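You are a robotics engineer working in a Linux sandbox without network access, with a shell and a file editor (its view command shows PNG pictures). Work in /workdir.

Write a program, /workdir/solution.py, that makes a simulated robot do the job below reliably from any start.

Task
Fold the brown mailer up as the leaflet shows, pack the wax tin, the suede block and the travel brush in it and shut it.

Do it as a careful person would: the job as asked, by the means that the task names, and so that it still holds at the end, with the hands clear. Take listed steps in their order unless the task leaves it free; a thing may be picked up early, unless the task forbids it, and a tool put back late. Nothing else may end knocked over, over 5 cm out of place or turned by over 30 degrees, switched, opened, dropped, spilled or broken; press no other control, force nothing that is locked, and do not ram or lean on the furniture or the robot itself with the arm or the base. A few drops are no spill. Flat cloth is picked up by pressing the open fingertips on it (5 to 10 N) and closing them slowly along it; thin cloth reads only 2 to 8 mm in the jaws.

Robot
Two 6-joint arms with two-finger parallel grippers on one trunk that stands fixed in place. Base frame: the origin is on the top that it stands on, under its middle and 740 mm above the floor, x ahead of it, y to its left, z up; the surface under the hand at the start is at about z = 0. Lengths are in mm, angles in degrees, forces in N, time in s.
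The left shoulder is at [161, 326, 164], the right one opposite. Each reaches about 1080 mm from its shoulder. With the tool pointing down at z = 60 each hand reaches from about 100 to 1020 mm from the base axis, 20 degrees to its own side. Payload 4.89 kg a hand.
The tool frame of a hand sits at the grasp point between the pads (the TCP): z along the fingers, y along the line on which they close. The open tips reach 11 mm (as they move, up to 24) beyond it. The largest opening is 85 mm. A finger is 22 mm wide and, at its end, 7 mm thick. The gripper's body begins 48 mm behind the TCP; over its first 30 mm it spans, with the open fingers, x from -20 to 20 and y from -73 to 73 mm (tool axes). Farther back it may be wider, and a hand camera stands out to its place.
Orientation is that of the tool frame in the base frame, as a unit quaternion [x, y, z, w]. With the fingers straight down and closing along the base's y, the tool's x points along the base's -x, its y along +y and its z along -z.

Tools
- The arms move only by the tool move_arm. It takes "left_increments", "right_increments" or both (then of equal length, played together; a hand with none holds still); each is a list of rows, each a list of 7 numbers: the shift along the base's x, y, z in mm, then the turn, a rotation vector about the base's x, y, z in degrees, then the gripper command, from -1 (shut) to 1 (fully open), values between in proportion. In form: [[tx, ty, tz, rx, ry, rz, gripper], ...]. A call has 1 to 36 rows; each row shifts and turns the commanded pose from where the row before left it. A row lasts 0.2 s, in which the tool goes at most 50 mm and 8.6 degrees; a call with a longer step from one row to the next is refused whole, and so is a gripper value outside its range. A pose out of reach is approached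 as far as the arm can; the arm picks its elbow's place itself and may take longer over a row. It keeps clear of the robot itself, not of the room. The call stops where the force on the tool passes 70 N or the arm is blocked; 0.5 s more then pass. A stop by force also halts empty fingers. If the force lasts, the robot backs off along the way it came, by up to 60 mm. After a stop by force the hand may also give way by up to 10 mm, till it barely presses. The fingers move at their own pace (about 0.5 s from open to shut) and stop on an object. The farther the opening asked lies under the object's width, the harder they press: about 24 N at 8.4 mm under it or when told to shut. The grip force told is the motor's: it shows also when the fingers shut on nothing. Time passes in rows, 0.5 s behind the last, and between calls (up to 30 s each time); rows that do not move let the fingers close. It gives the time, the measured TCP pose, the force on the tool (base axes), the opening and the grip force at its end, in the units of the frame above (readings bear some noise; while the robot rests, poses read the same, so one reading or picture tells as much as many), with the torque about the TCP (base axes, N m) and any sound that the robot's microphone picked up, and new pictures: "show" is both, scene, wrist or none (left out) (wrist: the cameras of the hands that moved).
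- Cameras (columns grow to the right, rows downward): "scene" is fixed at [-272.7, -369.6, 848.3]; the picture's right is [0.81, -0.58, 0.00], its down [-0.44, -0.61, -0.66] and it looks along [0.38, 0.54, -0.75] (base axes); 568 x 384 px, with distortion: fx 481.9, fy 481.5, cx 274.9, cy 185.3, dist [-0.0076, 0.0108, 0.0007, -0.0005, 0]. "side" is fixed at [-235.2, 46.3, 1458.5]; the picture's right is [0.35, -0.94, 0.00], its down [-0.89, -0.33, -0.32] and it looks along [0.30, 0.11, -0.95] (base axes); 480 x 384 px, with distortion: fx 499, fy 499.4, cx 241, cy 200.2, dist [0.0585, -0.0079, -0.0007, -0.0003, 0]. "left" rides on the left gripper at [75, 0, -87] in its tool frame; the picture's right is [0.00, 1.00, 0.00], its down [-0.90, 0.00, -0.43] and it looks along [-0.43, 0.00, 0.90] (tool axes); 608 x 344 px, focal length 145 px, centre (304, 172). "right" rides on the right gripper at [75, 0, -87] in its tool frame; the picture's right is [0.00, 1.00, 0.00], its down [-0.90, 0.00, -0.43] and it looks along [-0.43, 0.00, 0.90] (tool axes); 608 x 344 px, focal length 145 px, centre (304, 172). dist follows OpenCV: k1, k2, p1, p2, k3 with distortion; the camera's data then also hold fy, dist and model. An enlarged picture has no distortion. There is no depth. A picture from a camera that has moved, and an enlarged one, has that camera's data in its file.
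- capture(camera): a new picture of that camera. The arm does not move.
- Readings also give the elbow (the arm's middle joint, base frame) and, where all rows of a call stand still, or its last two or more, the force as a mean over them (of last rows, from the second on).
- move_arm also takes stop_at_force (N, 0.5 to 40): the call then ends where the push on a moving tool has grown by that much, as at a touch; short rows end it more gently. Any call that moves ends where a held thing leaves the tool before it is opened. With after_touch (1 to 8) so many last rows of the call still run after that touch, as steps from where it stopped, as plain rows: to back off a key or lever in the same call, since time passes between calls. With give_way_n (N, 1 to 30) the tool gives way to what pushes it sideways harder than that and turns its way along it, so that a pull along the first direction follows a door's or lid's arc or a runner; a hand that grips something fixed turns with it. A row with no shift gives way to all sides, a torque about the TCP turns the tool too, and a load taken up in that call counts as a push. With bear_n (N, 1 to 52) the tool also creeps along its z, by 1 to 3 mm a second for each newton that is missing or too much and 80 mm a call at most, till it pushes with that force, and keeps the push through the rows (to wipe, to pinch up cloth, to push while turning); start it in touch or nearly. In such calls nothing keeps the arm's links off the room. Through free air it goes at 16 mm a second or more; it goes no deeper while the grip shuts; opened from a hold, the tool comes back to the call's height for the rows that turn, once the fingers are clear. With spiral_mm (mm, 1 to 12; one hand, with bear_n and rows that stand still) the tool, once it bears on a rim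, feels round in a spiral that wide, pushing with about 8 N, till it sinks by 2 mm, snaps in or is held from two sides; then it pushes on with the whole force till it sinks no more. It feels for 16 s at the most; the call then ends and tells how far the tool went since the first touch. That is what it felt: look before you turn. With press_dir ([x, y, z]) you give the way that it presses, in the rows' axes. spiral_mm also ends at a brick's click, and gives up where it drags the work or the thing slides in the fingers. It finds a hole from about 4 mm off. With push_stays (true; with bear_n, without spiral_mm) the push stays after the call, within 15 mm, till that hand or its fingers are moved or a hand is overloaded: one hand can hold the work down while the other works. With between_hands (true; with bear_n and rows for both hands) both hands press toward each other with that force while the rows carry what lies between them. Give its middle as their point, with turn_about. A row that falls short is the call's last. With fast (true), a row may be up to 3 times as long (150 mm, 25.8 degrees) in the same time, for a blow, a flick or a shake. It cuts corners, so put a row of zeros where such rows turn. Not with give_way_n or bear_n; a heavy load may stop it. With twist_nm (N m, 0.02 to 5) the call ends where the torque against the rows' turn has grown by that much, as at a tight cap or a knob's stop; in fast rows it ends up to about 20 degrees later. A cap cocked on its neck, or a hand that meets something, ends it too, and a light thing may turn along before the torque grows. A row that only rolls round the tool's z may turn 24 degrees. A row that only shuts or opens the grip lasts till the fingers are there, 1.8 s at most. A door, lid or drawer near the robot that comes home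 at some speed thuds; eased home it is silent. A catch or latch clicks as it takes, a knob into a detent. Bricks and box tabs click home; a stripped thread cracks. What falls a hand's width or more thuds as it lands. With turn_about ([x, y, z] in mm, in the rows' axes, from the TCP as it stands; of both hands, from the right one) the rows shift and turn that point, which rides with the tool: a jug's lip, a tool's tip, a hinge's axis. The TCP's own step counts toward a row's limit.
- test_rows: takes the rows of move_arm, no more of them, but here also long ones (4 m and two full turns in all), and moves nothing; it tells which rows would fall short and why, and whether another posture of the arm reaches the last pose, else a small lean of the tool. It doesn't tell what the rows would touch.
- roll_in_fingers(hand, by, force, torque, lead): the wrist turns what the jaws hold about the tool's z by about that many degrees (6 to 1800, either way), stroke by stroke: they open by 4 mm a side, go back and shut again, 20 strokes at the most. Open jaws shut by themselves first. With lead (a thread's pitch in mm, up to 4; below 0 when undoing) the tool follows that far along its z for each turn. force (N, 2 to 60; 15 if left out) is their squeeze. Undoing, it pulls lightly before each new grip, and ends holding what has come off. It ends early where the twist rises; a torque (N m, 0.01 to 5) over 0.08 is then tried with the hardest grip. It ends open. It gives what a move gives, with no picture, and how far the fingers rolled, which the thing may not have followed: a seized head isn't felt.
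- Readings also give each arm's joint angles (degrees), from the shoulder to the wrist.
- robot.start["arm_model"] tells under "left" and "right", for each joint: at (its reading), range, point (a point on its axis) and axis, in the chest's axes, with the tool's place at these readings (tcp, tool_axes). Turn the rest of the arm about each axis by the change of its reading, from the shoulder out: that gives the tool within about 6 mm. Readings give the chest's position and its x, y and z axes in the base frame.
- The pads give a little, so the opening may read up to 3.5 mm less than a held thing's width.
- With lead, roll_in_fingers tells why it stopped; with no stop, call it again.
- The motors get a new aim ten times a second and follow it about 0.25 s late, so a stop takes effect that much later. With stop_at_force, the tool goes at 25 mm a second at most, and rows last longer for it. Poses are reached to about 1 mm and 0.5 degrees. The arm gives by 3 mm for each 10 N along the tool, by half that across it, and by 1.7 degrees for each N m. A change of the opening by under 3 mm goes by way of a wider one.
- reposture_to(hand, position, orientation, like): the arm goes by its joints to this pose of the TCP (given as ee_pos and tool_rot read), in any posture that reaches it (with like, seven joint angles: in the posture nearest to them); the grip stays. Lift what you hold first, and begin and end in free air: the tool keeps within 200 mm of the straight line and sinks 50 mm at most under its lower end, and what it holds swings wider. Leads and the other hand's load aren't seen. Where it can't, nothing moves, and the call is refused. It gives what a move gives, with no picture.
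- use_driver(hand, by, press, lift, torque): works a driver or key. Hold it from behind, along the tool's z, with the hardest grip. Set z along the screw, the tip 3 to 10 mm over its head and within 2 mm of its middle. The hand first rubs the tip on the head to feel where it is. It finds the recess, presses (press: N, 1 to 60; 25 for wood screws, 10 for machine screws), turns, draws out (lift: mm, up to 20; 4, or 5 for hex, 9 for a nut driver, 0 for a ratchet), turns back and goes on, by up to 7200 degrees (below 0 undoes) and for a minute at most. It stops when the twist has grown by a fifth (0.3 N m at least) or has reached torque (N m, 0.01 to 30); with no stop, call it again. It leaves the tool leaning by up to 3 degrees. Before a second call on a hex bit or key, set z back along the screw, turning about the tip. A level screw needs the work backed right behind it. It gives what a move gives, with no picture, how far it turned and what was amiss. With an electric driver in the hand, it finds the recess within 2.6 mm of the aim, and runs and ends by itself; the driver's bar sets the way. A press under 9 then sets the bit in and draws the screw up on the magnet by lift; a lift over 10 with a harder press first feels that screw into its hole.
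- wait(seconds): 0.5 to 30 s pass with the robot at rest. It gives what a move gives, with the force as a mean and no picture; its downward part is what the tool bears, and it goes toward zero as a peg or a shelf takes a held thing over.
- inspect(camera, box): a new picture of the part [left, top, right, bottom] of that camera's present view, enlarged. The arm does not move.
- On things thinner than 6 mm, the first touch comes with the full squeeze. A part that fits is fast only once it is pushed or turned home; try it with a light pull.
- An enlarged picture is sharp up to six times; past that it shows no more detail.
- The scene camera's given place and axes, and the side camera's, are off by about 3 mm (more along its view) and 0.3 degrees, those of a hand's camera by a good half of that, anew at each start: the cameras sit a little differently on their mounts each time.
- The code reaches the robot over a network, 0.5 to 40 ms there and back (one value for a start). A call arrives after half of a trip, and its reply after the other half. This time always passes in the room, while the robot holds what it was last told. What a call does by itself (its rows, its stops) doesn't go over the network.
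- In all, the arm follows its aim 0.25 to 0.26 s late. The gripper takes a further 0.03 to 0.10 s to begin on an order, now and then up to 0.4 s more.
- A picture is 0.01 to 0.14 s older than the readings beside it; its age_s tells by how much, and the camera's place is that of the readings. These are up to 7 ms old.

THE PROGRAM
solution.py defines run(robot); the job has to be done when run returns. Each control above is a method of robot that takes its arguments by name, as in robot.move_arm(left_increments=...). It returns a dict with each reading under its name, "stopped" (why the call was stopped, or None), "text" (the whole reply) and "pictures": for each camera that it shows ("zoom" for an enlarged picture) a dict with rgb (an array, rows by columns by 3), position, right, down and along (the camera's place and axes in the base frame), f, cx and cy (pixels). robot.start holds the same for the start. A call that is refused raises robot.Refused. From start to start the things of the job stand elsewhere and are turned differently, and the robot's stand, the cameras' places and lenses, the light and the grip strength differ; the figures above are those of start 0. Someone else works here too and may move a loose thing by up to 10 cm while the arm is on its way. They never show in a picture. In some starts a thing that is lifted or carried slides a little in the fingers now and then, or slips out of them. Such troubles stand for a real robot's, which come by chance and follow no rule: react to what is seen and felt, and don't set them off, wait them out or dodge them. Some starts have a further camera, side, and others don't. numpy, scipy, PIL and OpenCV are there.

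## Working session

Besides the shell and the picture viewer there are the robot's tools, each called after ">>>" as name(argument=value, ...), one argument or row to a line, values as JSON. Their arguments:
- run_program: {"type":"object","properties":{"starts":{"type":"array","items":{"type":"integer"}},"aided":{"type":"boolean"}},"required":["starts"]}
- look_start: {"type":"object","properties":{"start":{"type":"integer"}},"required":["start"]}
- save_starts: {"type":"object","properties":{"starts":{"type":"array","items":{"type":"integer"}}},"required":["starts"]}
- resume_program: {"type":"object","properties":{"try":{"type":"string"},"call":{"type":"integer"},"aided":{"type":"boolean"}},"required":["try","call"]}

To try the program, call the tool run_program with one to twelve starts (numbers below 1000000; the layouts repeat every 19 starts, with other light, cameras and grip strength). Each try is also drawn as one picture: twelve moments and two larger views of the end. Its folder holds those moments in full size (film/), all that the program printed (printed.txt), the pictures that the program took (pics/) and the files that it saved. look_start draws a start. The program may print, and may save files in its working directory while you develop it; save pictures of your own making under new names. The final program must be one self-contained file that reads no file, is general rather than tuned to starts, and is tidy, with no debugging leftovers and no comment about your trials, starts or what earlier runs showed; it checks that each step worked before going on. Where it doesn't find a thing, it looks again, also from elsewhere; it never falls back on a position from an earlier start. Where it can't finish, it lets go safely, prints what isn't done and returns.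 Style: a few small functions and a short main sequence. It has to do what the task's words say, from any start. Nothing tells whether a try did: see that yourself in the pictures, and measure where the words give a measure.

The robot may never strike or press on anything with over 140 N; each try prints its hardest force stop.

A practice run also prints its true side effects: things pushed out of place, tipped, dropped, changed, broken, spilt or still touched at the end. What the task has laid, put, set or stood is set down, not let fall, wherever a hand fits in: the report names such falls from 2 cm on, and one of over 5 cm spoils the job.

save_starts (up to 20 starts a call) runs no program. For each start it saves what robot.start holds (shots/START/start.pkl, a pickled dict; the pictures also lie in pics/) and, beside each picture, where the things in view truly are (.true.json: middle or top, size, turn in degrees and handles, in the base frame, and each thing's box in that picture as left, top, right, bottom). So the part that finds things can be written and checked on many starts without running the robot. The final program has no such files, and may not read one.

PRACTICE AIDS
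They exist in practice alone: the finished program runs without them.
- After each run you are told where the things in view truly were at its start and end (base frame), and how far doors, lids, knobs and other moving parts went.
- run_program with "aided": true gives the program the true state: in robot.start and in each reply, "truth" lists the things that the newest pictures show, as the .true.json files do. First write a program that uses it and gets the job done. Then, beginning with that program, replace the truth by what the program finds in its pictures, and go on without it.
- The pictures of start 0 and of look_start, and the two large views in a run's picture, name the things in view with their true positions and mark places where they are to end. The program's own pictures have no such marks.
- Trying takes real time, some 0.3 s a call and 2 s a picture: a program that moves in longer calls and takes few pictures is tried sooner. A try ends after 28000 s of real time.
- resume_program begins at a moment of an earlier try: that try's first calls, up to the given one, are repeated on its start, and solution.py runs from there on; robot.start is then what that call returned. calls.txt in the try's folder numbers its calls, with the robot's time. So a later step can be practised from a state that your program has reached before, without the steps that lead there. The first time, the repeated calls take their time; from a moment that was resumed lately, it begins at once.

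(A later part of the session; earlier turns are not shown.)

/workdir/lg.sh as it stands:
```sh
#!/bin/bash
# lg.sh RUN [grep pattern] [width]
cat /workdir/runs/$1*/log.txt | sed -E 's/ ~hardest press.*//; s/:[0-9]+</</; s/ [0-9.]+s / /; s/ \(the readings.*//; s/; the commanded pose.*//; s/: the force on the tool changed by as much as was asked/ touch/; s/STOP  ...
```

```bash
cd /workdir; echo ==605; ./lg.sh 064_start605 '.' 175 | awk '$1>=490' | grep -v overview | head -64
```

```text
==605
490   c277 press<lift_side R[-122 -7 4] e[-0.3 0.5 9.8] rF[1 -6 26]
490   c278 bear<press R[-122 -7 4] e[-0.2 0.5 11.7] rF[5 -4 31]
491   c279 lift_flap<lift_side L[-228 19 45] e[1.3 -2.8 -2.5] rF[7 -4 32]
491 SEE lift_flap<lift_side p280 [230 -15 -89] 41/41 err[ 1.5 -1.4 -0.6] back=82(91) Li=-2(0)
493   c282 catch_edge<lift_flap L[-229 28 5] rF[6 -4 32]
494   c283 catch_edge<lift_flap L[-228 29 1] rF[6 -5 32]
495   c284 catch_edge<lift_flap L[-225 25 1] e[-4.4 3.4 0.4] lF[-23 10 0] rF[12 -6 32]
499   c285 catch_edge<lift_flap L[-189 21 55] e[2.6 -0.9 2.7] rF[12 -6 33]
500   c286 lift_flap<lift_side L[-227 22 48] rF[12 -6 34]
500 SEE lift_flap<lift_side p287 [226 -16 -89] 42/47 err[ 1.3 -6.9 -2.3] back=82(91) Li=19(20)
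503   c289 roll_side<fold_side L[-232 28 84] rF[9 -5 33]
504   c290 hold_floor<roll_side L[-232 28 84] R[-125 -2 84]
505   c291 pin_floor<hold_floor R[57 0 84] e[-3.2 0.4 -1.4]
506   c292 press<pin_floor R[38 2 12] e[-3.8 2. -1.4]
508   c293 press<pin_floor R[43 0 4] e[1.3 0.4 8.1] rF[0 -4 22]
509   c294 roll_side<fold_side L[-226 26 5] rF[0 -4 23]
515   c295 roll_side<fold_side L[-84 27 27] e[-0.6 -2.3 2.9] lF[-5 -5 8] o6.6 rF[5 -1 23]
516   c296 push_till_click<push_home L[-84 28 21] e[0.2 -1.1 4. ] lF[0 -3 9] o6.6 rF[4 -1 23]
517   c297 push_till_click<push_home L[-84 28 17] e[0.1 -0.7 5.6] lF[-2 1 16] o6.6 rF[4 -1 22]
518   c298 push_till_click<push_home L[-84 28 15] e[0.2 -0.5 8.5] lF[-3 -3 25] o6.6 rF[5 -1 23] ~heard: click
521   c299 roll_side<fold_side L[-130 -2 131] o20.0 rF[3 1 23]
521 SEE fold<fold_tray p300 [235 -16 -89] 203/244 err[ 0.6 -1.5  0.1] front=99(83) back=87(91) Lw=98 Lr=85(88) Li=94
524   c302 pack<run L[-130 -10 131] o20.0 R[45 -11 128] e[3.3 -1.7 -2. ]
531   c303 stand_by<pick R[236 101 280]
538   c304 pick<transfer L[-332 -32 66]
538 LOOK relocate<pick p305 wax tin [197.  320.5   0. ] sc[0.94, 0.89] err[ 2.  -2.5  0. ] z9
540   c306 pick<transfer L[-335 -33 43] o78.4
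540 LOOK pick<transfer p307 wax tin [196.  320.5   0. ] sc[0.94, 0.9] err[ 1.  -2.5  0. ] z9
542   c308 pick<transfer L[-335 -35 9] e[3.2 0.3 3. ] lF[1 0 3] o50.8
543   c309 pick<transfer L[-335 -35 24] e[3.3 0.5 2.6] o50.8
551   c310 set_down<transfer L[-182 -31 24] o50.8
552   c311 set_down<transfer L[-177 -33 23] o50.8
553   c312 lower<set_down L[-177 -32 23] e[-0.5 2. 2.9] o50.8
554   c313 lower<set_down L[-176 -32 18] e[0.4 2.2 19.5] o50.8 STOP row 3 (left hand) touch
556   c314 set_down<transfer L[-180 -32 85] o59.5
556 SEE set_down<transfer p315 [231 -16 -88] 305/460 err[ 0.  -5.   1.3] back=82(91)
556 LOOK relocate<set_down p315 wax tin [199.3 155.8   0. ] sc[0.93, 0.88] err[2.3 0.8 0. ] z9
561   c317 pick<transfer L[-172 -26 68]
561 LOOK relocate<pick p318 wax tin [196.8 154.3   0. ] sc[1.03, 0.95] err[-0.2 -0.7  0. ] z9
562   c319 pick<transfer L[-170 -28 44] o78.5
562 LOOK pick<transfer p320 wax tin [195.8 155.3   0. ] sc[1.05, 0.99] err[-1.2  0.3  0. ] z9
565   c321 pick<transfer L[-173 -29 7] e[-1.7 -0.2 4. ] o51.7
566   c322 pick<transfer L[-173 -29 22] e[-1.3 -0.5 3.2] o51.7
569   c323 set_down<transfer L[16 -13 85] o51.7
570   c324 lower<set_down L[18 -13 87] e[-0.5 -0.5 3.9] o51.7
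574   c325 lower<set_down L[20 -13 9] e[1.1 -0.2 11.3] o51.7 STOP row 19 (left hand) touch
576   c326 set_down<transfer L[16 -12 83] e[-2.9 1.4 -1.5] o60.8
576 SEE set_down<transfer p327 [233 -22 -89] 328/386 err[ 0.2 -1.7 -0.3] back=82(91)
576 LOOK relocate<set_down p327 wax tin [220.4 -40.8   0. ] sc[0.83, 0.69] err[ 0.4 -0.8  0. ] z11
580   c329 stand_by<pick L[-271 113 278]
588   c330 pick<transfer R[632 -3 191]
590   c331 pick<transfer R[658 -48 62]
590 LOOK relocate<pick p332 suede block [ 201.4 -681.6   45.5] sc[1.05, 1.29] err[ 0.4 -2.6  0.5] z8
591   c333 pick<transfer R[661 -47 42]
591 LOOK pick<transfer p334 suede block [ 200.4 -680.6   45.5] sc[1.06, 1.33] err[-0.6 -1.6  0.5] z8
594   c335 pick<transfer R[658 -46 4] e[-0.4 1.6 3.2] o57.8
595   c336 pick<transfer R[658 -47 21] e[-0.3 1.2 4.5] o57.8
603   c337 set_down<transfer R[184 126 147] e[-1.3 -0.3 4.4] o57.8
606   c338 set_down<transfer R[14 33 119] e[-1.8 1.8 4.7] o57.8
606   c339 lower<set_down R[16 30 117] e[-0.5 -1.4 5. ] o57.8
610   c340 lower<set_down R[17 28 53] e[1. -3.4 57.9] o57.8 STOP row 16 (right hand) touch
611   c341 lower<set_down R[17 29 121] e[1. -1.8 7. ] o57.8
612   c342 lower<set_down R[12 24 116] e[-0.4 0.5 3.6] o57.8
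615   c343 lower<set_down R[12 25 57] e[-0.3 1.3 62.3] o57.8 STOP row 15 (right hand) touch
```

```bash
cd /workdir && echo ==614; ./lg.sh 064_start614 '.' 175 | awk '$1>=70' | tail -62
```

```text
==614
123   c72 fold_back_wall<fold lF[-1 -1 40] R[121 0 189]
123   c73 fold_back_wall<fold L[-2 -23 18]
123 SEE fold<fold_tray p74 [229 -15 -92] 196/263 err[-0.8 -1.5 -0.4] back=16(17) lid=-5(-0) tuck=53 Lbe=-9(0) Rbe=-1(0)
125   c76 let_go<fold R[123 13 189]
126   c77 let_go<fold L[-10 -26 59]
127   c78 let_go<fold L[-9 -26 127]
133   c79 overview<look_over L[-179 85 219] e[-1.2 -1.4 3.6] R[140 97 215] e[-2.1 2.4 -0.2]
133 SEE look_over<fold p80 [230 -15 -91] 283/363 err[-0.7 -2.6  0.1] back=0 lid=0 tuck=44 Lbe=-9(0)
136   c82 stand_by<grab_flap R[231 116 281]
139   c83 grab_flap<fetch_blank L[28 135 52]
147   c84 grab_flap<fetch_blank R[80 246 91]
149   c85 grab_flap<fetch_blank R[28 279 59]
149 SEE grab_flap<fetch_blank p86 [230 -16 -91] 142/157 err[-0.2 -2.7  0.1] back=0(17) Lbe=-9(0)
150   c88 press<grab_flap L[28 134 15]
151   c89 press<grab_flap L[27 135 4] e[-0.4 0.1 10.2] lF[-1 -5 22]
152   c90 bear<press L[27 135 4] e[-0.3 0.2 13.2] lF[-2 -5 34]
153   c91 lift_flap<grab_flap lF[-3 -4 33] R[28 278 42]
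153 SEE lift_flap<grab_flap p92 [230 -17 -91] 85/100 err[ 0.8 -2.8  0.1] back=0(17) tuck=47(51) Lbe=-9(0)
160   c94 grab_flap<fetch_blank lF[-2 -4 32] R[30 243 61] o34.0
162   c95 close_on<grab_flap lF[-3 -4 33] R[31 220 23] o1.9
163   c96 grab_flap<fetch_blank L[26 135 47]
168   c97 stand_by<grab_flap L[-271 107 282] e[-1.9 1.3 2.2]
168   c98 drag<fetch_blank R[29 221 23] o1.9
169   c99 drag<fetch_blank R[28 224 23] rF[0 -2 3] o1.9
170   c100 drag<fetch_blank R[27 226 23] o1.9
170   c101 drag<fetch_blank R[26 227 23] o1.9
171   c102 drag<fetch_blank R[26 229 23] o1.9
172   c103 drag<fetch_blank R[25 230 23] o1.9
172 SEE drag<fetch_blank p104 [240 -14 -90] 201/266 err[-0.7 -2.5 -0.2] back=0(18) Lbe=-9(0)
176   c106 lead_over<fold_back_wall L[-1 -22 49]
176 SEE lead_over<fold_back_wall p107 [249 1 -95] 78/143 err[-16.8   4.   -5.5] back=0(18)
177   c109 press<lead_over L[0 -23 15]
179   c110 press<lead_over L[-1 -25 4] e[-1.3 -1. 10.6] lF[-2 -5 27]
179   c111 bear<press L[-1 -25 4] e[-1.4 -1. 14.1] lF[-8 -5 36]
187   c112 lead<lead_over lF[-12 0 44] R[34 -12 179] e[3.9 0.8 -0.6] rF[20 3 1] o4.5
188   c113 lead<lead_over lF[-14 0 45] R[34 -12 180] e[3.6 1.3 -2.2] rF[17 3 -2] o4.5
188 FAILED check_pinch<lead_over the flap is not in the jaws
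189   c114 let_go<fold lF[-9 -4 38] R[33 -13 181] e[3.3 1.5 -1.9] o35.9
190   c115 let_go<fold lF[-10 -2 37] R[33 -13 181] e[3.4 1.6 -1.9] o35.9
191   c116 let_go<fold L[-14 -37 33]
192   c117 let_go<fold L[-16 -38 129] e[-3.3 -2. -1.3] lF[-8 0 -7] rF[8 -1 6]
197   c118 overview<look_over L[-163 57 218] e[2.1 1. 3.1] R[150 86 216] e[-3.9 -0.3 0.7]
197 SEE look_over<fold p119 [249 1 -95] 37/137 err[-11.3 117.1   2.6] back=0(52) lid=0(1) tuck=58(41)
197 SEE seek_blank<look_over p119 [150 0 268] 20/88 err[ 0.5 19.1  6. ] back=0(52) tuck=58(41)
201   c121 overview<look_over L[-115 187 333] e[1.4 1.3 2.7] R[101 193 332] e[-2.5 -0.3 2. ]
204   c124 overview<look_over L[-436 237 335] e[2.2 2.3 4.6] R[418 266 331] e[-3.3 1. 1.4]
204 SEE look_over<fold p122 [131 2 262] 534/758 err[-0.6  0.2  0.1] back=79(52) lid=-45(1) tuck=42(41)
208   c127 fold_front_wall<fold L[-27 18 89] e[3.1 -1.6 4.4]
209   c128 press<fold_front_wall L[-27 30 17] e[2.6 2.4 4. ]
210   c129 press<fold_front_wall L[-31 27 2] e[-1.1 -0.9 10.3] lF[-6 -4 32]
211   c130 bear<press L[-31 27 2] e[-1. -0.9 12.2] lF[-6 -5 38]
215   c131 fold_front_wall<fold lF[-6 -5 37] R[59 -108 95] e[-1.2 1.9 4.9] ~right hand out of reach, approached as far as the arm can: row 14 (row 14: the arm would meet the r
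215 FAILED fold_front_wall<fold out of reach
216   c132 let_go<fold lF[-6 -5 38] R[59 -108 139]
216   c133 let_go<fold lF[-5 -5 39] R[59 -109 139]
218   c134 let_go<fold L[-47 24 32] e[-1.2 -1.6 -12.7]
218   c135 let_go<fold L[-45 24 118] e[0.8 -1.5 -12. ]
219   c136 overview<look_over L[-45 24 161] e[138.2 -141.4 -54. ] R[59 -109 154] e[-75.7 -317.8 -61. ] ~right hand out of reach, approached as far as the arm can: row 1 (row 1
219 FAILED overview<look_over out of reach
220   c137 let_go<run L[-45 24 161]
221   c138 let_go<run R[58 -109 154]
221 END cpu 11
```

```bash
cd /workdir && echo ==614; ./lg.sh 064_start614 '.' 175 | awk '$1>=78 && $1<=123'; grep -h "out of reach," runs/064_start614/log.txt | cut -c120-420; echo ==605; ./lg.sh 064_start605 '.' 165 | awk '$1>=615' | grep -E "STOP|FAILED|SEE|LOOK|SEARCH|~" | head -30
```

```text
==614
78   c48 drag<fetch_blank R[44 245 24] o1.9
79   c49 drag<fetch_blank R[52 256 24] o1.9
80   c50 drag<fetch_blank R[59 267 24] o1.9
80   c51 drag<fetch_blank R[66 278 24] o1.9
81   c52 drag<fetch_blank R[75 290 24] o1.9
81 SEE drag<fetch_blank p53 [240 -18 -90] 357/371 err[-0.4 -0.5  0. ]
85   c55 lead_over<fold_back_wall L[0 -24 50]
85 SEE lead_over<fold_back_wall p56 [239 -18 -90] 325/333 err[ 0.  -1.1 -0.3]
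86   c58 press<lead_over L[1 -23 14]
88   c59 press<lead_over L[0 -24 4] e[0.4 0.5 10.5] lF[-7 -3 28]
88   c60 bear<press L[0 -24 4] e[0.4 0.5 13.9] lF[-6 -2 34]
96   c61 lead<lead_over lF[-4 0 35] R[30 -13 182] rF[-4 0 1] o3.8
97   c62 lead<lead_over lF[-4 0 37] R[30 -14 183] rF[-1 2 1] o3.3
97   c63 lead<lead_over lF[-3 0 35] R[30 -15 184] o3.3
98   c64 lead<lead_over lF[-4 1 36] R[30 -16 185] o3.3
102   c65 lead<lead_over lF[-4 1 36] R[30 225 61] o2.8
106   c66 lead<lead_over lF[-3 0 35] R[30 209 56] rF[1 2 0] o2.9
108   c67 lead<lead_over lF[-1 1 5] R[30 132 142] e[-0.1 110.3 -11.2] STOP row 8 (right hand): the held thing left the tool
116   c68 lead<lead_over L[2 -23 4] e[2. 1.1 13.9] lF[0 0 40] R[29 22 154]
118   c69 lead<lead_over L[2 -23 4] e[2. 1.1 13.9] lF[-1 0 39] R[29 22 154]
120   c70 lead<release_tuck lF[-2 -1 40] R[30 110 168]
121   c71 release_tuck<lead_over lF[0 -1 39] R[29 110 215] o40.2
123   c72 fold_back_wall<fold lF[-1 -1 40] R[121 0 189]
123   c73 fold_back_wall<fold L[-2 -23 18]
123 SEE fold<fold_tray p74 [229 -15 -92] 196/263 err[-0.8 -1.5 -0.4] back=16(17) lid=-5(-0) tuck=53 Lbe=-9(0) Rbe=-1(0)
far as the arm can: row 14 (row 14: the arm would meet the robot's body; short by 5.0 mm and 1.0 degrees)
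out of reach, approached as far as the arm can: row 1 (row 1: the arm would meet the robot's body; short by 24.0 mm and 0.0 degrees)
==605
615   c343 lower<set_down R[12 25 57] e[-0.3 1.3 62.3] o57.8 STOP row 15 (right hand) touch
620   c346 lower<set_down R[8 15 64] e[-0.3 -1.4 68.4] o57.8 STOP row 14 (right hand) touch
622 FAILED lower<set_down something is in the way
626   c349 let_go<transfer R[8 16 63] e[-0.3 -0.6 63. ] o57.8 STOP row 13 (right hand) touch
636 LOOK relocate<pick p355 suede block None sc[0.0, 0.0, 0.0, 0.02]
644 SEARCH relocate<pick p361 suede block [250. -30. 100.] sc[0.42] err[-1. -1.  6.] z8
653 LOOK relocate<pick p364 travel brush [199.6 442.9 138.5] sc[0.72, 0.8] err[ 2.6 -1.1  3.5] z11
654 LOOK pick<transfer p366 travel brush [202.6 441.4 138.5] sc[0.49, 0.58] err[ 5.6 -2.6  3.5] z11
675   c372 lower<set_down L[-183 -28 20] e[-0.6 0.2 17.8] o28.1 STOP row 2 (left hand) touch
677 SEE set_down<transfer p374 [96 41 -83] 223/251 err[ 0.8  0.9 -0.4] back=82(91)
677 LOOK relocate<set_down p374 travel brush [204.1 161.6  45.5] sc[0.83, 0.96] err[ 2.1  0.6 -0.5] z11
682 LOOK relocate<pick p377 travel brush [204.1 161.6  45.5] sc[0.88, 1.03] err[ 2.1  0.6 -0.5] z11
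683 LOOK pick<transfer p379 travel brush [203.1 160.6  45.5] sc[0.8, 0.94] err[ 1.1 -0.4 -0.5] z11
702   c385 lower<set_down L[-224 132 16] e[0.3 -0.3 15.8] o28.1 STOP row 12 (left hand) touch
704 SEE set_down<transfer p387 [83 40 -83] 138/153 err[  0.7 -12.7  -0.4] back=82(91)
704 LOOK relocate<set_down p387 travel brush [201.1 277.9 134.5] sc[0.89, 1.03] err[ 3.1 -3.1 -0.5] z11
709 LOOK relocate<pick p390 travel brush [199.1 279.9 136. ] sc[0.86, 1.0] err[ 1.1 -1.1  1. ] z11
710 LOOK pick<transfer p392 travel brush [202.1 277.9 132.5] sc[0.72, 0.86] err[ 4.1 -3.1 -2.5] z11
718   c397 lower<set_down L[-206 143 6] e[-1.6 -0.4 5.5] o28.0 STOP row 14 (left hand) touch
720 SEE set_down<transfer p399 [83 40 -83] 144/152 err[  0.8 -11.9  -0.3] back=82(91)
720 LOOK relocate<set_down p399 travel brush [196.1 263.9 135.5] sc[0.92, 1.07] err[ 1.1 -1.1  0.5] z11
729 LOOK relocate<pick p402 travel brush [196.1 264.9 134.5] sc[0.87, 1.02] err[ 1.1 -0.1 -0.5] z11
730 LOOK pick<transfer p404 travel brush [195.1 265.9 134.5] sc[0.72, 0.86] err[ 0.1  0.9 -0.5] z11
739   c409 lower<set_down L[-204 144 7] e[-0.2 0.3 6.9] o28.2 STOP row 14 (left hand) touch
741 SEE set_down<transfer p411 [90 41 -83] 152/195 err[ 0.1 -5.4 -0.1] back=82(91)
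741 LOOK relocate<set_down p411 travel brush [199.1 262.4 135.5] sc[0.85, 1.01] err[ 0.1  0.4 -0.5] z11
746 LOOK relocate<pick p414 travel brush [200.1 261.4 135.5] sc[0.87, 1.02] err[ 1.1 -0.6 -0.5] z11
747 LOOK pick<transfer p416 travel brush [199.1 262.4 135.5] sc[0.74, 0.88] err[ 0.1  0.4 -0.5] z11
755   c421 lower<set_down L[-204 138 8] e[-1.4 -0.1 7.4] o27.9 STOP row 5 (left hand) touch
757 SEE set_down<transfer p423 [83 40 -83] 173/243 err[  0.9 -12.7  -0.4] back=82(91)
```

```bash
cd /workdir && echo ==623; ./lg.sh 064_start623 '.' 165 | awk '$1>=128' | grep -vE "let_go|overview" | head -48; echo ==624;  ./lg.sh 064_start624 'STOP|FAILED|brush|~[^h]' 185 | head -34
```

```text
==623
128   c75 stand_by<grab_flap R[28 366 279]
134   c76 grab_flap<fetch_blank L[24 134 52] e[-2.8 -0.8 2. ]
141   c77 grab_flap<fetch_blank R[30 278 61]
141 SEE grab_flap<fetch_blank p78 [186 88 209] 139/154 err[-1.4 -1.6  0. ]
142   c80 press<grab_flap L[24 135 15] e[-3.7 0.3 0.8]
143   c81 press<grab_flap L[28 135 4] e[0.8 -0.1 10.3] lF[3 -7 30]
144   c82 lift_flap<grab_flap lF[3 -6 30] R[29 278 45]
144 SEE lift_flap<grab_flap p83 [187 87 208] 128/130 err[-2.  -1.  -0.2] tuck=-1(0)
145   c85 catch_edge<lift_flap lF[3 -7 31] R[26 278 6]
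146   c86 catch_edge<lift_flap lF[3 -7 31] R[28 277 0]
148   c87 catch_edge<lift_flap lF[3 -6 30] R[29 274 0] e[-1.4 5.4 1.3] rF[-2 16 5]
151   c88 catch_edge<lift_flap lF[3 -9 30] R[30 246 49] e[0.2 2.4 3.7] rF[-1 10 12]
152   c89 lift_flap<grab_flap lF[2 -8 30] R[31 277 41]
152 SEE lift_flap<grab_flap p90 [187 87 208] 118/119 err[-1.7 -1.1 -0.4] tuck=24(25)
159   c92 grab_flap<fetch_blank lF[3 -7 31] R[29 242 61] o34.5
161   c93 close_on<grab_flap lF[2 -8 30] R[32 220 24] o2.3
162   c94 grab_flap<fetch_blank L[29 136 46]
168   c95 stand_by<grab_flap L[-212 -72 280]
168   c96 drag<fetch_blank R[24 228 24] o2.3
169   c97 drag<fetch_blank R[17 236 24] o2.3
170   c98 drag<fetch_blank R[9 240 23] o2.3
170   c99 drag<fetch_blank R[3 247 24] rF[0 -1 3] o2.3
171   c100 drag<fetch_blank R[-4 253 23] rF[1 0 4] o2.3
172   c101 drag<fetch_blank R[-10 258 23] rF[2 1 4] o2.3
172   c102 drag<fetch_blank R[-10 258 23] rF[2 0 4] o2.3
173   c103 drag<fetch_blank R[-43 275 23] rF[2 -1 4] o2.3
174   c104 drag<fetch_blank R[-74 282 22] rF[0 0 3] o2.3
175   c105 drag<fetch_blank R[-104 282 23] o2.3
176   c106 drag<fetch_blank R[-133 275 22] o2.3
177   c107 drag<fetch_blank R[-157 264 22] o2.3
178   c108 drag<fetch_blank R[-175 246 24] o2.3
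178 SEE drag<fetch_blank p109 [237 -18 -90] 366/385 err[ 0.9 -1.3 -0.1]
181   c111 lead_over<fold_back_wall L[-2 -28 52] e[-1.7 -3.7 1.9]
181 SEE lead_over<fold_back_wall p112 [237 -18 -90] 287/311 err[ 1.1 -0.9  0.3]
182   c114 press<lead_over L[-4 -26 18] e[-3.8 -1.6 3.1]
184   c115 press<lead_over L[2 -23 4] e[1.9 1. 10.5] lF[-8 2 34]
192   c116 lead<lead_over lF[-5 1 34] R[31 -14 179] rF[1 0 2] o2.4
192   c117 lead<lead_over lF[-5 1 34] R[31 -14 181] o2.4
193   c118 lead<lead_over lF[-5 2 34] R[31 -15 182] rF[2 1 1] o2.4
194   c119 lead<lead_over lF[-5 2 33] R[31 -16 184] rF[3 0 0] o2.4
198   c120 lead<lead_over lF[-4 0 35] R[32 226 61] rF[0 4 1] o2.9
201   c121 lead<lead_over lF[-4 0 34] R[31 210 56] e[1.3 2.8 -0.4] rF[1 6 0] o4.2
201 FAILED check_pinch<lead_over the flap is not in the jaws
212 SEE look_over<fold p128 [234 -16 -90] 307/439 err[-0.4 -2.3  0.2] back=9 lid=-5 tuck=46
215   c130 stand_by<pick R[233 103 283] e[-1.2 -2.3 2.8]
220   c131 pick<transfer L[-329 11 65] e[2.1 -2. -2. ]
220 LOOK relocate<pick p132 wax tin [243. 319.   0.] sc[1.01, 0.99] err[ 2. -2.  0.] z9
222   c133 pick<transfer L[-328 13 41] o78.4
==624
5 SEARCH survey<fold_tray p6 travel brush [120. 245. 170.] sc[0.86] err[ 2. -2.  0.] z11
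25   c16 lower<set_down L[432 -298 7] e[-1.2 -1.5 10.7] o51.6 STOP row 5 (left hand) touch
50   c29 lower<set_down R[-533 -12 11] e[-3.3 -1.9 11.4] o59.4 STOP row 5 (right hand) touch
66 LOOK relocate<pick p36 travel brush [120. 246. 170.] sc[0.94, 1.03] err[ 2. -1.  0.] z11
67 LOOK pick<transfer p38 travel brush [ 82.  291.5 171.5] sc[0.82, 0.96] err[-1.   0.5 -3.5] z11
67 FAILED turn_blank<fetch_blank the blank lies too near the robot for both hands
70 FAILED turn_blank<fetch_blank the blank lies too near the robot for both hands
77 FAILED turn_blank<fetch_blank the blank lies too near the robot for both hands
174 FAILED lift_flap<grab_flap the front flap would not lift
555   c325 roll_side<fold_side L[-70 18 52] e[13.2 -11.5 27.7] lF[0 0 3] o32.2 rF[1 1 3] STOP row 27 (left hand): the force on the tool passed its limit at 71 N
555 FAILED roll_side<fold_side stopped in row 27 (left hand): the force on the tool passed its limit at 71 N
556   c326 let_go<fold L[-72 18 50] e[-1.7 -0.1 50.1] o8.7 STOP row 2 (left hand) touch
621   c359 lower<set_down L[-167 -33 8] e[-0.8 1.2 9.7] o51.2 STOP row 5 (left hand) touch
641   c371 lower<set_down L[18 -14 8] e[-1.4 -0.6 10.1] o51.8 STOP row 19 (left hand) touch
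678   c386 lower<set_down R[16 32 8] e[-0.1 1. 12.8] o58.6 STOP row 28 (right hand) touch
692   c391 pick<transfer L[-297 -126 190] e[18. 21.1 121.7] ~left hand out of reach, approached as far as the arm can: row 25 (row 25: the arm would meet the robot's body; short by 4.0 
692 FAILED pick<transfer out of reach
694   c393 let_go<transfer L[-300 -135 176] e[1. -0.3 171. ] STOP row 3 (left hand): the arm was blocked (arm near the robot's body)
705   c397 pick<transfer L[-299 -128 191] e[16.2 19.5 122.7] ~left hand out of reach, approached as far as the arm can: row 12 (row 12: the arm would meet the robot's body; short by 24.
705 FAILED pick<transfer out of reach
707   c399 let_go<transfer L[-303 -136 174] e[-0.2 -0.3 169. ] STOP row 3 (left hand): the arm was blocked (arm near the robot's body)
719   c403 pick<transfer L[-318 -166 232] e[0.2 0.6 163.4] STOP row 30 (left hand): the arm was blocked (arm near the robot's body)
719 FAILED pick<transfer stopped in row 30 (left hand): the arm was blocked (arm near the robot's body)
733   c407 pick<transfer L[-316 -166 221] e[1.4 0.5 152.4] STOP row 19 (left hand): the arm was blocked (arm near the robot's body)
733 FAILED pick<transfer stopped in row 19 (left hand): the arm was blocked (arm near the robot's body)
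745   c411 pick<transfer L[-279 -92 191] e[33.9 50.8 0.5] ~left hand out of reach, approached as far as the arm can: row 25 (row 25: the arm would meet the robot's body; short by 5.0 mm
745 FAILED pick<transfer out of reach
747   c413 let_go<transfer L[-279 -98 171] e[-0.2 -1. 171.4] ~left hand out of reach, approached as far as the arm can: row 2 (row 2: the arm would meet the robot's body; short by 3.0 m
763   c417 pick<transfer L[-297 -126 190] e[18.1 21.1 121.3] ~left hand out of reach, approached as far as the arm can: row 25 (row 25: the arm would meet the robot's body; short by 3.0
763 FAILED pick<transfer out of reach
764   c419 let_go<transfer L[-301 -135 175] e[-0.1 -0.2 170.1] STOP row 3 (left hand): the arm was blocked (arm near the robot's body)
780   c423 pick<transfer L[-297 -126 190] e[17.9 20.7 121.8] ~left hand out of reach, approached as far as the arm can: row 25 (row 25: the arm would meet the robot's body; short by 3.0
780 FAILED pick<transfer out of reach
782   c425 let_go<transfer L[-301 -135 177] e[-0. -0.4 171.7] STOP row 3 (left hand): the arm was blocked (arm near the robot's body)
```

```bash
cd /workdir && echo ==623; ./lg.sh 064_start623 '.' 165 | awk '$1>=222' | grep -vE "let_go|overview" | grep -E "SEE|FAILED" | head -12; ./lg.sh 064_start605 '.' 165 | awk '$1>=622 && $1<=660' | grep -v overview| head -22; ./lg.sh 064_start624 '.' 165 | awk '$1>=55 && $1<=68'; echo; for d in runs/06[234]*; do echo -n "${d:5} "; grep -E "c[0-9]+ lead:" $d/log.txt | sed -E 's/.* o([0-9.]+).*/\1/; s/^[0-9]+ .*/-/' | tr '\n' ' '; echo; done
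```

```text
==623
231 SEE set_down<transfer p141 [233 -16 -90] 156/222 err[-0.7 -2.8  0.1]
232 FAILED stand_by<grab_raised_tuck out of reach
233 SEE fetch_blank<fold_back_wall p146 [233 -16 -90] 154/221 err[-0.6 -2.8  0.1] tuck=37
234 FAILED stand_by<slide_blank out of reach
235 FAILED stand_by<grab_raised_tuck out of reach
236 SEE fetch_blank<fold_back_wall p152 [233 -16 -90] 154/222 err[-0.6 -2.7  0.1] tuck=38
237 FAILED stand_by<slide_blank out of reach
238 FAILED stand_by<grab_raised_tuck out of reach
240 SEE fetch_blank<fold_back_wall p158 [233 -16 -90] 155/221 err[-0.7 -2.9  0.1] tuck=34
240 FAILED stand_by<slide_blank out of reach
241 FAILED stand_by<grab_raised_tuck out of reach
243 SEE fetch_blank<fold_back_wall p164 [233 -16 -90] 151/223 err[-0.6 -2.9  0.1] tuck=16
622   c347 lower<set_down R[10 17 119] e[1.1 -0.2 4.7] o57.8
622 FAILED lower<set_down something is in the way
622   c348 let_go<transfer L[-271 113 279]
626   c349 let_go<transfer R[8 16 63] e[-0.3 -0.6 63. ] o57.8 STOP row 13 (right hand) touch
627   c350 let_go<transfer R[8 15 66] o70.0
628   c351 let_go<transfer R[8 8 111] o70.0
629   c352 let_go<transfer R[7 8 129] o70.0
632   c353 stand_by<transfer R[232 99 281]
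636   c354 pick<transfer R[665 -49 63] e[3.8 -3.6 -1.8]
636 LOOK relocate<pick p355 suede block None sc[0.0, 0.0, 0.0, 0.02]
644 SEARCH relocate<pick p361 suede block [250. -30. 100.] sc[0.42] err[-1. -1.  6.] z8
646   c362 stand_by<pick R[233 99 281] e[2.1 -2.2 0.8]
653   c363 pick<transfer L[-463 -17 67]
653 LOOK relocate<pick p364 travel brush [199.6 442.9 138.5] sc[0.72, 0.8] err[ 2.6 -1.1  3.5] z11
654   c365 pick<transfer L[-465 -21 38] o54.5
654 LOOK pick<transfer p366 travel brush [202.6 441.4 138.5] sc[0.49, 0.58] err[ 5.6 -2.6  3.5] z11
657   c367 pick<transfer L[-465 -21 11] o28.5
658   c368 pick<transfer L[-464 -21 28] e[1.1 1.5 3.1] o28.5
60   c33 stand_by<pick R[-270 -271 281]
63   c34 stand_by<pick R[-153 -269 280]
66   c35 pick<transfer L[377 -205 68]
66 LOOK relocate<pick p36 travel brush [120. 246. 170.] sc[0.94, 1.03] err[ 2. -1.  0.] z11
67   c37 pick<transfer L[382 -200 39] o53.5
67 LOOK pick<transfer p38 travel brush [ 82.  291.5 171.5] sc[0.82, 0.96] err[-1.   0.5 -3.5] z11
67 FAILED turn_blank<fetch_blank the blank lies too near the robot for both hands
68   c39 let_go<fetch_blank R[-153 -269 280]

062_start1022 2.1 2.1 2.1 2.1 2.1 2.1 
062_start1027 2.2 2.2 2.2 2.2 2.2 2.2 2.2 
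062_start496 2.3 2.3 2.3 2.3 2.3 2.3 2.3 
062_start497 2.0 2.0 2.0 2.0 2.0 2.0 
062_start498 2.0 2.0 2.0 2.0 2.0 2.0 2.0 2.0 
062_start505 2.1 2.1 2.1 2.1 2.1 2.1 
062_start507 1.9 1.9 1.9 1.9 1.9 1.9 1.9 
062_start508 1.9 1.9 1.9 1.9 1.9 1.9 
062_start510 2.0 2.0 2.0 2.0 2.0 2.0 2.0 
062_start511 2.2 2.2 2.2 2.2 2.2 2.2 
062_start512 2.3 2.3 2.3 2.3 2.3 2.3 
062_start513 2.1 2.1 2.1 2.1 2.1 2.1 
063_start511 2.2 2.2 2.2 2.2 2.2 2.2 
063_start600 2.1 2.1 2.1 2.1 2.1 2.1 
063_start601 1.9 1.9 1.9 1.9 1.9 2.2 
063_start602 1.9 1.9 1.9 1.9 1.9 1.9 
063_start603 2.0 2.0 2.0 2.0 2.0 2.0 2.0 2.0 
063_start604 2.2 2.2 2.2 2.2 2.2 2.2 
063_start605 
063_start606 1.8 1.8 1.8 1.8 1.8 1.8 
063_start607 2.0 2.0 2.0 2.0 2.0 2.0 
063_start608 2.1 2.1 2.1 2.1 2.1 2.1 
063_start609 1.8 1.8 1.8 1.8 1.8 1.8 1.8 
063_start610 1.7 1.7 1.7 1.7 1.7 1.7 
064_start605 1.8 1.8 1.8 1.8 1.8 1.8 1.8 
064_start611 1.7 1.7 1.7 1.7 1.7 1.7 1.7 
064_start612 2.0 2.0 2.0 2.0 2.0 2.0 2.0 2.0 
064_start613 2.1 2.1 2.1 2.1 2.1 2.1 
064_start614 3.8 3.3 3.3 3.3 2.8 2.9 - - - - 4.5 4.5 
064_start615 1.9 1.9 1.9 1.9 1.9 1.9 
064_start616 1.9 1.9 1.9 1.9 1.9 1.9 
064_start617 2.0 2.0 2.0 2.0 2.0 2.0 
064_start618 2.3 2.3 2.3 2.3 2.3 2.3 
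064_start620 1.7 1.7 1.7 1.7 1.7 1.7 
064_start623 2.4 2.4 2.4 2.4 2.9 4.2 
064_start624 2.2 2.2 2.2 2.2 2.2 2.2 
```

```bash
cd /workdir && python3 - <<'E'
import cv2,glob,numpy as np
ims=[]
for r,ks in (('605',(9,10)),('624',(10,11))):
    fs=sorted(glob.glob(f'runs/064_start{r}/film/*.png')); print([f.split('/')[-1] for f in fs])
    for k in ks: ims.append(cv2.resize(cv2.imread(fs[k]),(568,384)))
cv2.imwrite('v.png',np.vstack([np.hstack(ims[:2]),np.hstack(ims[2:])]))
E
cat src/e_close.py
```

```text
['00_0s.png', '01_25s.png', '02_77s.png', '03_110s.png', '04_141s.png', '05_183s.png', '06_270s.png', '07_336s.png', '08_424s.png', '09_531s.png', '10_739s.png', '11_847s.png']
['00_0s.png', '01_33s.png', '02_66s.png', '03_118s.png', '04_149s.png', '05_185s.png', '06_244s.png', '07_313s.png', '08_388s.png', '09_546s.png', '10_679s.png', '11_842s.png']


# ---- Shutting the lid ----

def grip_side(arms, hand):
    """Takes the double side wall between the jaws, which also squares the box to the hand."""
    turn = down(-90, 0, -15)
    arms.go(hand, Way(vec(hand * 130, -30, 130), down(-90), 36), Way(vec(hand * RIM_X, -30, 100), turn))
    arms.trust_reading(hand)
    arms.go(hand, Way(vec(hand * RIM_X, -14, 40), turn, pace=20), Way(None, opening=0), *pause(0.4))


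def fold_wing(arms, eyes, hand):
    """Pushes a lid wing forward from behind, sweeps it over, and pinches it flat on the lid."""
    def way(x, y, z, opening, swivel, pace=14, lean=36, tilt=14):
        turn = spin(x=-tilt) * spin(z=hand * swivel) * down(outward(hand), hand * lean)
        return Way(vec(hand * x, y, z) + turn.apply([0, -hand * opening / 2, 0]), turn, opening, pace)

    slope = min(44, eyes.shape["back"] + eyes.shape["lid"])
    y, z = vec(HINGE_Y, 0) + WALL * unit(eyes.shape["back"]) + 72.5 * unit(slope) + 21.5 * unit(slope - 90)
    arms.go(hand, way(165, 30, 150, 0, 0, 45, 20, 0))
    grip_side(arms, -hand)
    arms.go(hand, way(165, 50, 135, 0, 0, 45, 20, 0), way(165, y + 2, z + 4, 0, 0, 45, 25, 0), way(118, y, z, 0, 0, 30, 36, 5), *pause(0.4))
    arms.go(hand, way(118, 90, 104, 10, 0), way(116, 46, 110, 50, 20), *pause(0.4), way(106, 27, 112, 54, 35), way(88, 19, 113, 54, 35),
            way(66, 23, 113, 54, 35), way(56, 42, 112, 56, 32), *pause(0.4))
    arms.go(hand, way(54, 54, 110, 30, 15, 6, 42), way(56, 60, 108, 2, 0, 4, 42), *pause(1))
    arms.go(hand, way(56, 42, 112, 60, 20, 8), way(95, 36, 125, 70, 20), way(150, 30, 160, 50, 0, 40, 20, 0))
    arms.move({hand: [lookout(hand)], -hand: [Way(None, opening=30), *pause(0.6), along(arms.at(-hand), -60, opening=30), Way(vec(-160 * hand, -20, 170)), lookout(-hand)]})


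def lid_point(rise, tuck, distance):
    """Side view of a point past the tuck's crease, with the lid open by rise."""
    return vec(HINGE_Y + 4, WALL + 1) + LID * unit(180 - rise) + distance * unit(180 - rise + tuck)


def swing_lid(arms, eyes):
    """The left hand pushes the lid over the box; the right one holds the side wall until the wing comes."""
    def way(rise, pace=16):
        return Way(vec(0, *lid_point(rise, 46, 22) + 9 * unit(120 - rise)), down(-90), 0, pace)

    grip_side(arms, 1)
    arms.go(-1, Way(vec(-60, 60, 235), down(-90), 0), Way(vec(0, 150, 215)), way(146, 30), *pause(0.4), *(way(rise) for rise in (130, 115, 100, 88)))
    arms.go(1, Way(None, opening=30), Way(vec(RIM_X, -40, 85)), Way(vec(170, -20, 110)))
    arms.go(-1, *(way(rise) for rise in (75, 60, 45, 30, 14)), *pause(1.4), way(30), way(50), way(65), Way(vec(-60, -60, 215)), lookout(-1))


def back_up(arms):
    """Stands the right fingers behind the top of the back wall."""
    turn = down(0, 16, 38)
    arms.go(1, Way(vec(arms.at(1).tip[0], 100, 110), turn, 0), Way(vec(0, 100, 75)), Way(vec(0, 75, 48)))
    arms.trust_reading(1)
    arms.go(1, Way(vec(-4, HINGE_Y + 9, 48), turn, pace=5))


def finger_edge(y, z, lean, pace=10, higher=39):
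    """The waypoint that brings the back of the shut fingers to y and z, so far above their tips: by default at their step."""
    turn = down(-90, 0, lean)
    return Way(vec(0, y, z) + turn.apply([FINGER, 0, higher]), turn, 0, pace)


def crease_tuck(arms, eyes):
    """Catches the tuck flap's edge in the step above the fingertips, and bends it well past square."""
    if arms.at(1).tip[2] > 60:
        back_up(arms)
        eyes.follow()
    arms.go(-1, finger_edge(-100, 225, 5, 45), finger_edge(-100, 168, 5, 30), *pause(0.4), finger_edge(-56, 168, 5), finger_edge(-53, 150, 5),
            *pause(0.4), finger_edge(-46, 118, 5), finger_edge(-31, 106, 0), *pause(3.4))
    arms.go(-1, finger_edge(-60, 112, 0), finger_edge(-95, 125, 0, 16), finger_edge(-95, 245, 0, 45), lookout(-1))


def tuck_in(arms):
    """Drags the tuck flap back by its face and down behind the front wall, through the thumb notch."""
    face = lambda rise, tuck, lean, pace=10: finger_edge(*lid_point(rise, tuck, 33), lean, pace, 0)
    arms.go(-1, finger_edge(-95, 215, 0, 45), face(80, 58, -8, 30))
    arms.trust_reading(-1)
    arms.go(-1, face(60, 64, -8), face(50, 72, -8), face(46, 84, -8), *pause(0.4), face(46, 100, -8), face(44, 114, -2), *pause(0.4),
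            face(34, 114, 4), face(25, 108, 8), finger_edge(-33, 103, 12, 6), finger_edge(-35, 102, 18, 3))


def shut_lid(arms, eyes):
    """The left hand leads the tuck flap in; the right one takes the lid over from it and presses it home.
    The left one ends before the box, where its camera would see a flap that has stayed outside."""
    top = lambda y, z, pace: Way(vec(25, y, z), down(0, 16, 38), 0, pace)
    if arms.at(1).tip[2] > 60:
        back_up(arms)
    tuck_in(arms)
    arms.go(1, Way(arms.at(1).tip + [0, 5, 0], pace=2), top(64, 85, 15), top(12, 104, 20), top(10, 90, 6), top(10, 84, 3))
    arms.go(-1, finger_edge(-50, 106, 18, 6), finger_edge(-85, 125, 0, 20))
    arms.go(1, top(4, 76, 4), top(-10, 68, 4), *pause(8))
    resisted = arms.force(1)[2] > 12
    arms.go(1, top(-10, 76, 2), top(20, 110, 30))
    arms.move({1: [above(arms.at(1), 50), lookout(1)], -1: [Way(vec(-30, -90, 150))]})
    if resisted:
        raise GivenUp("something in the box keeps the lid from going down")


def square_up(arms, eyes):
    """Presses the shut lid level and nudges the front wall upright against it."""
    front = lambda y, z, pace: Way(vec(-12, y, z), down(-90), 0, pace)
    back_up(arms)
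    arms.go(-1, front(-34, 84, 45))
    arms.trust_reading(-1)
    arms.go(-1, front(-34, WALL + 0.5, 4), stop_at_force=15)
    arms.go(-1, *pause(1), front(-34, 85, 10), front(-85, 85, 45), front(-85, 44, 25), front(-60, 44, 5), *pause(4), front(-80, 44, 10), front(-80, 150, 45))
    arms.go(1, Way(vec(0, 80, 60), pace=10), Way(vec(60, 100, 150)))
    arms.move({h: [lookout(h)] for h in HANDS})
```

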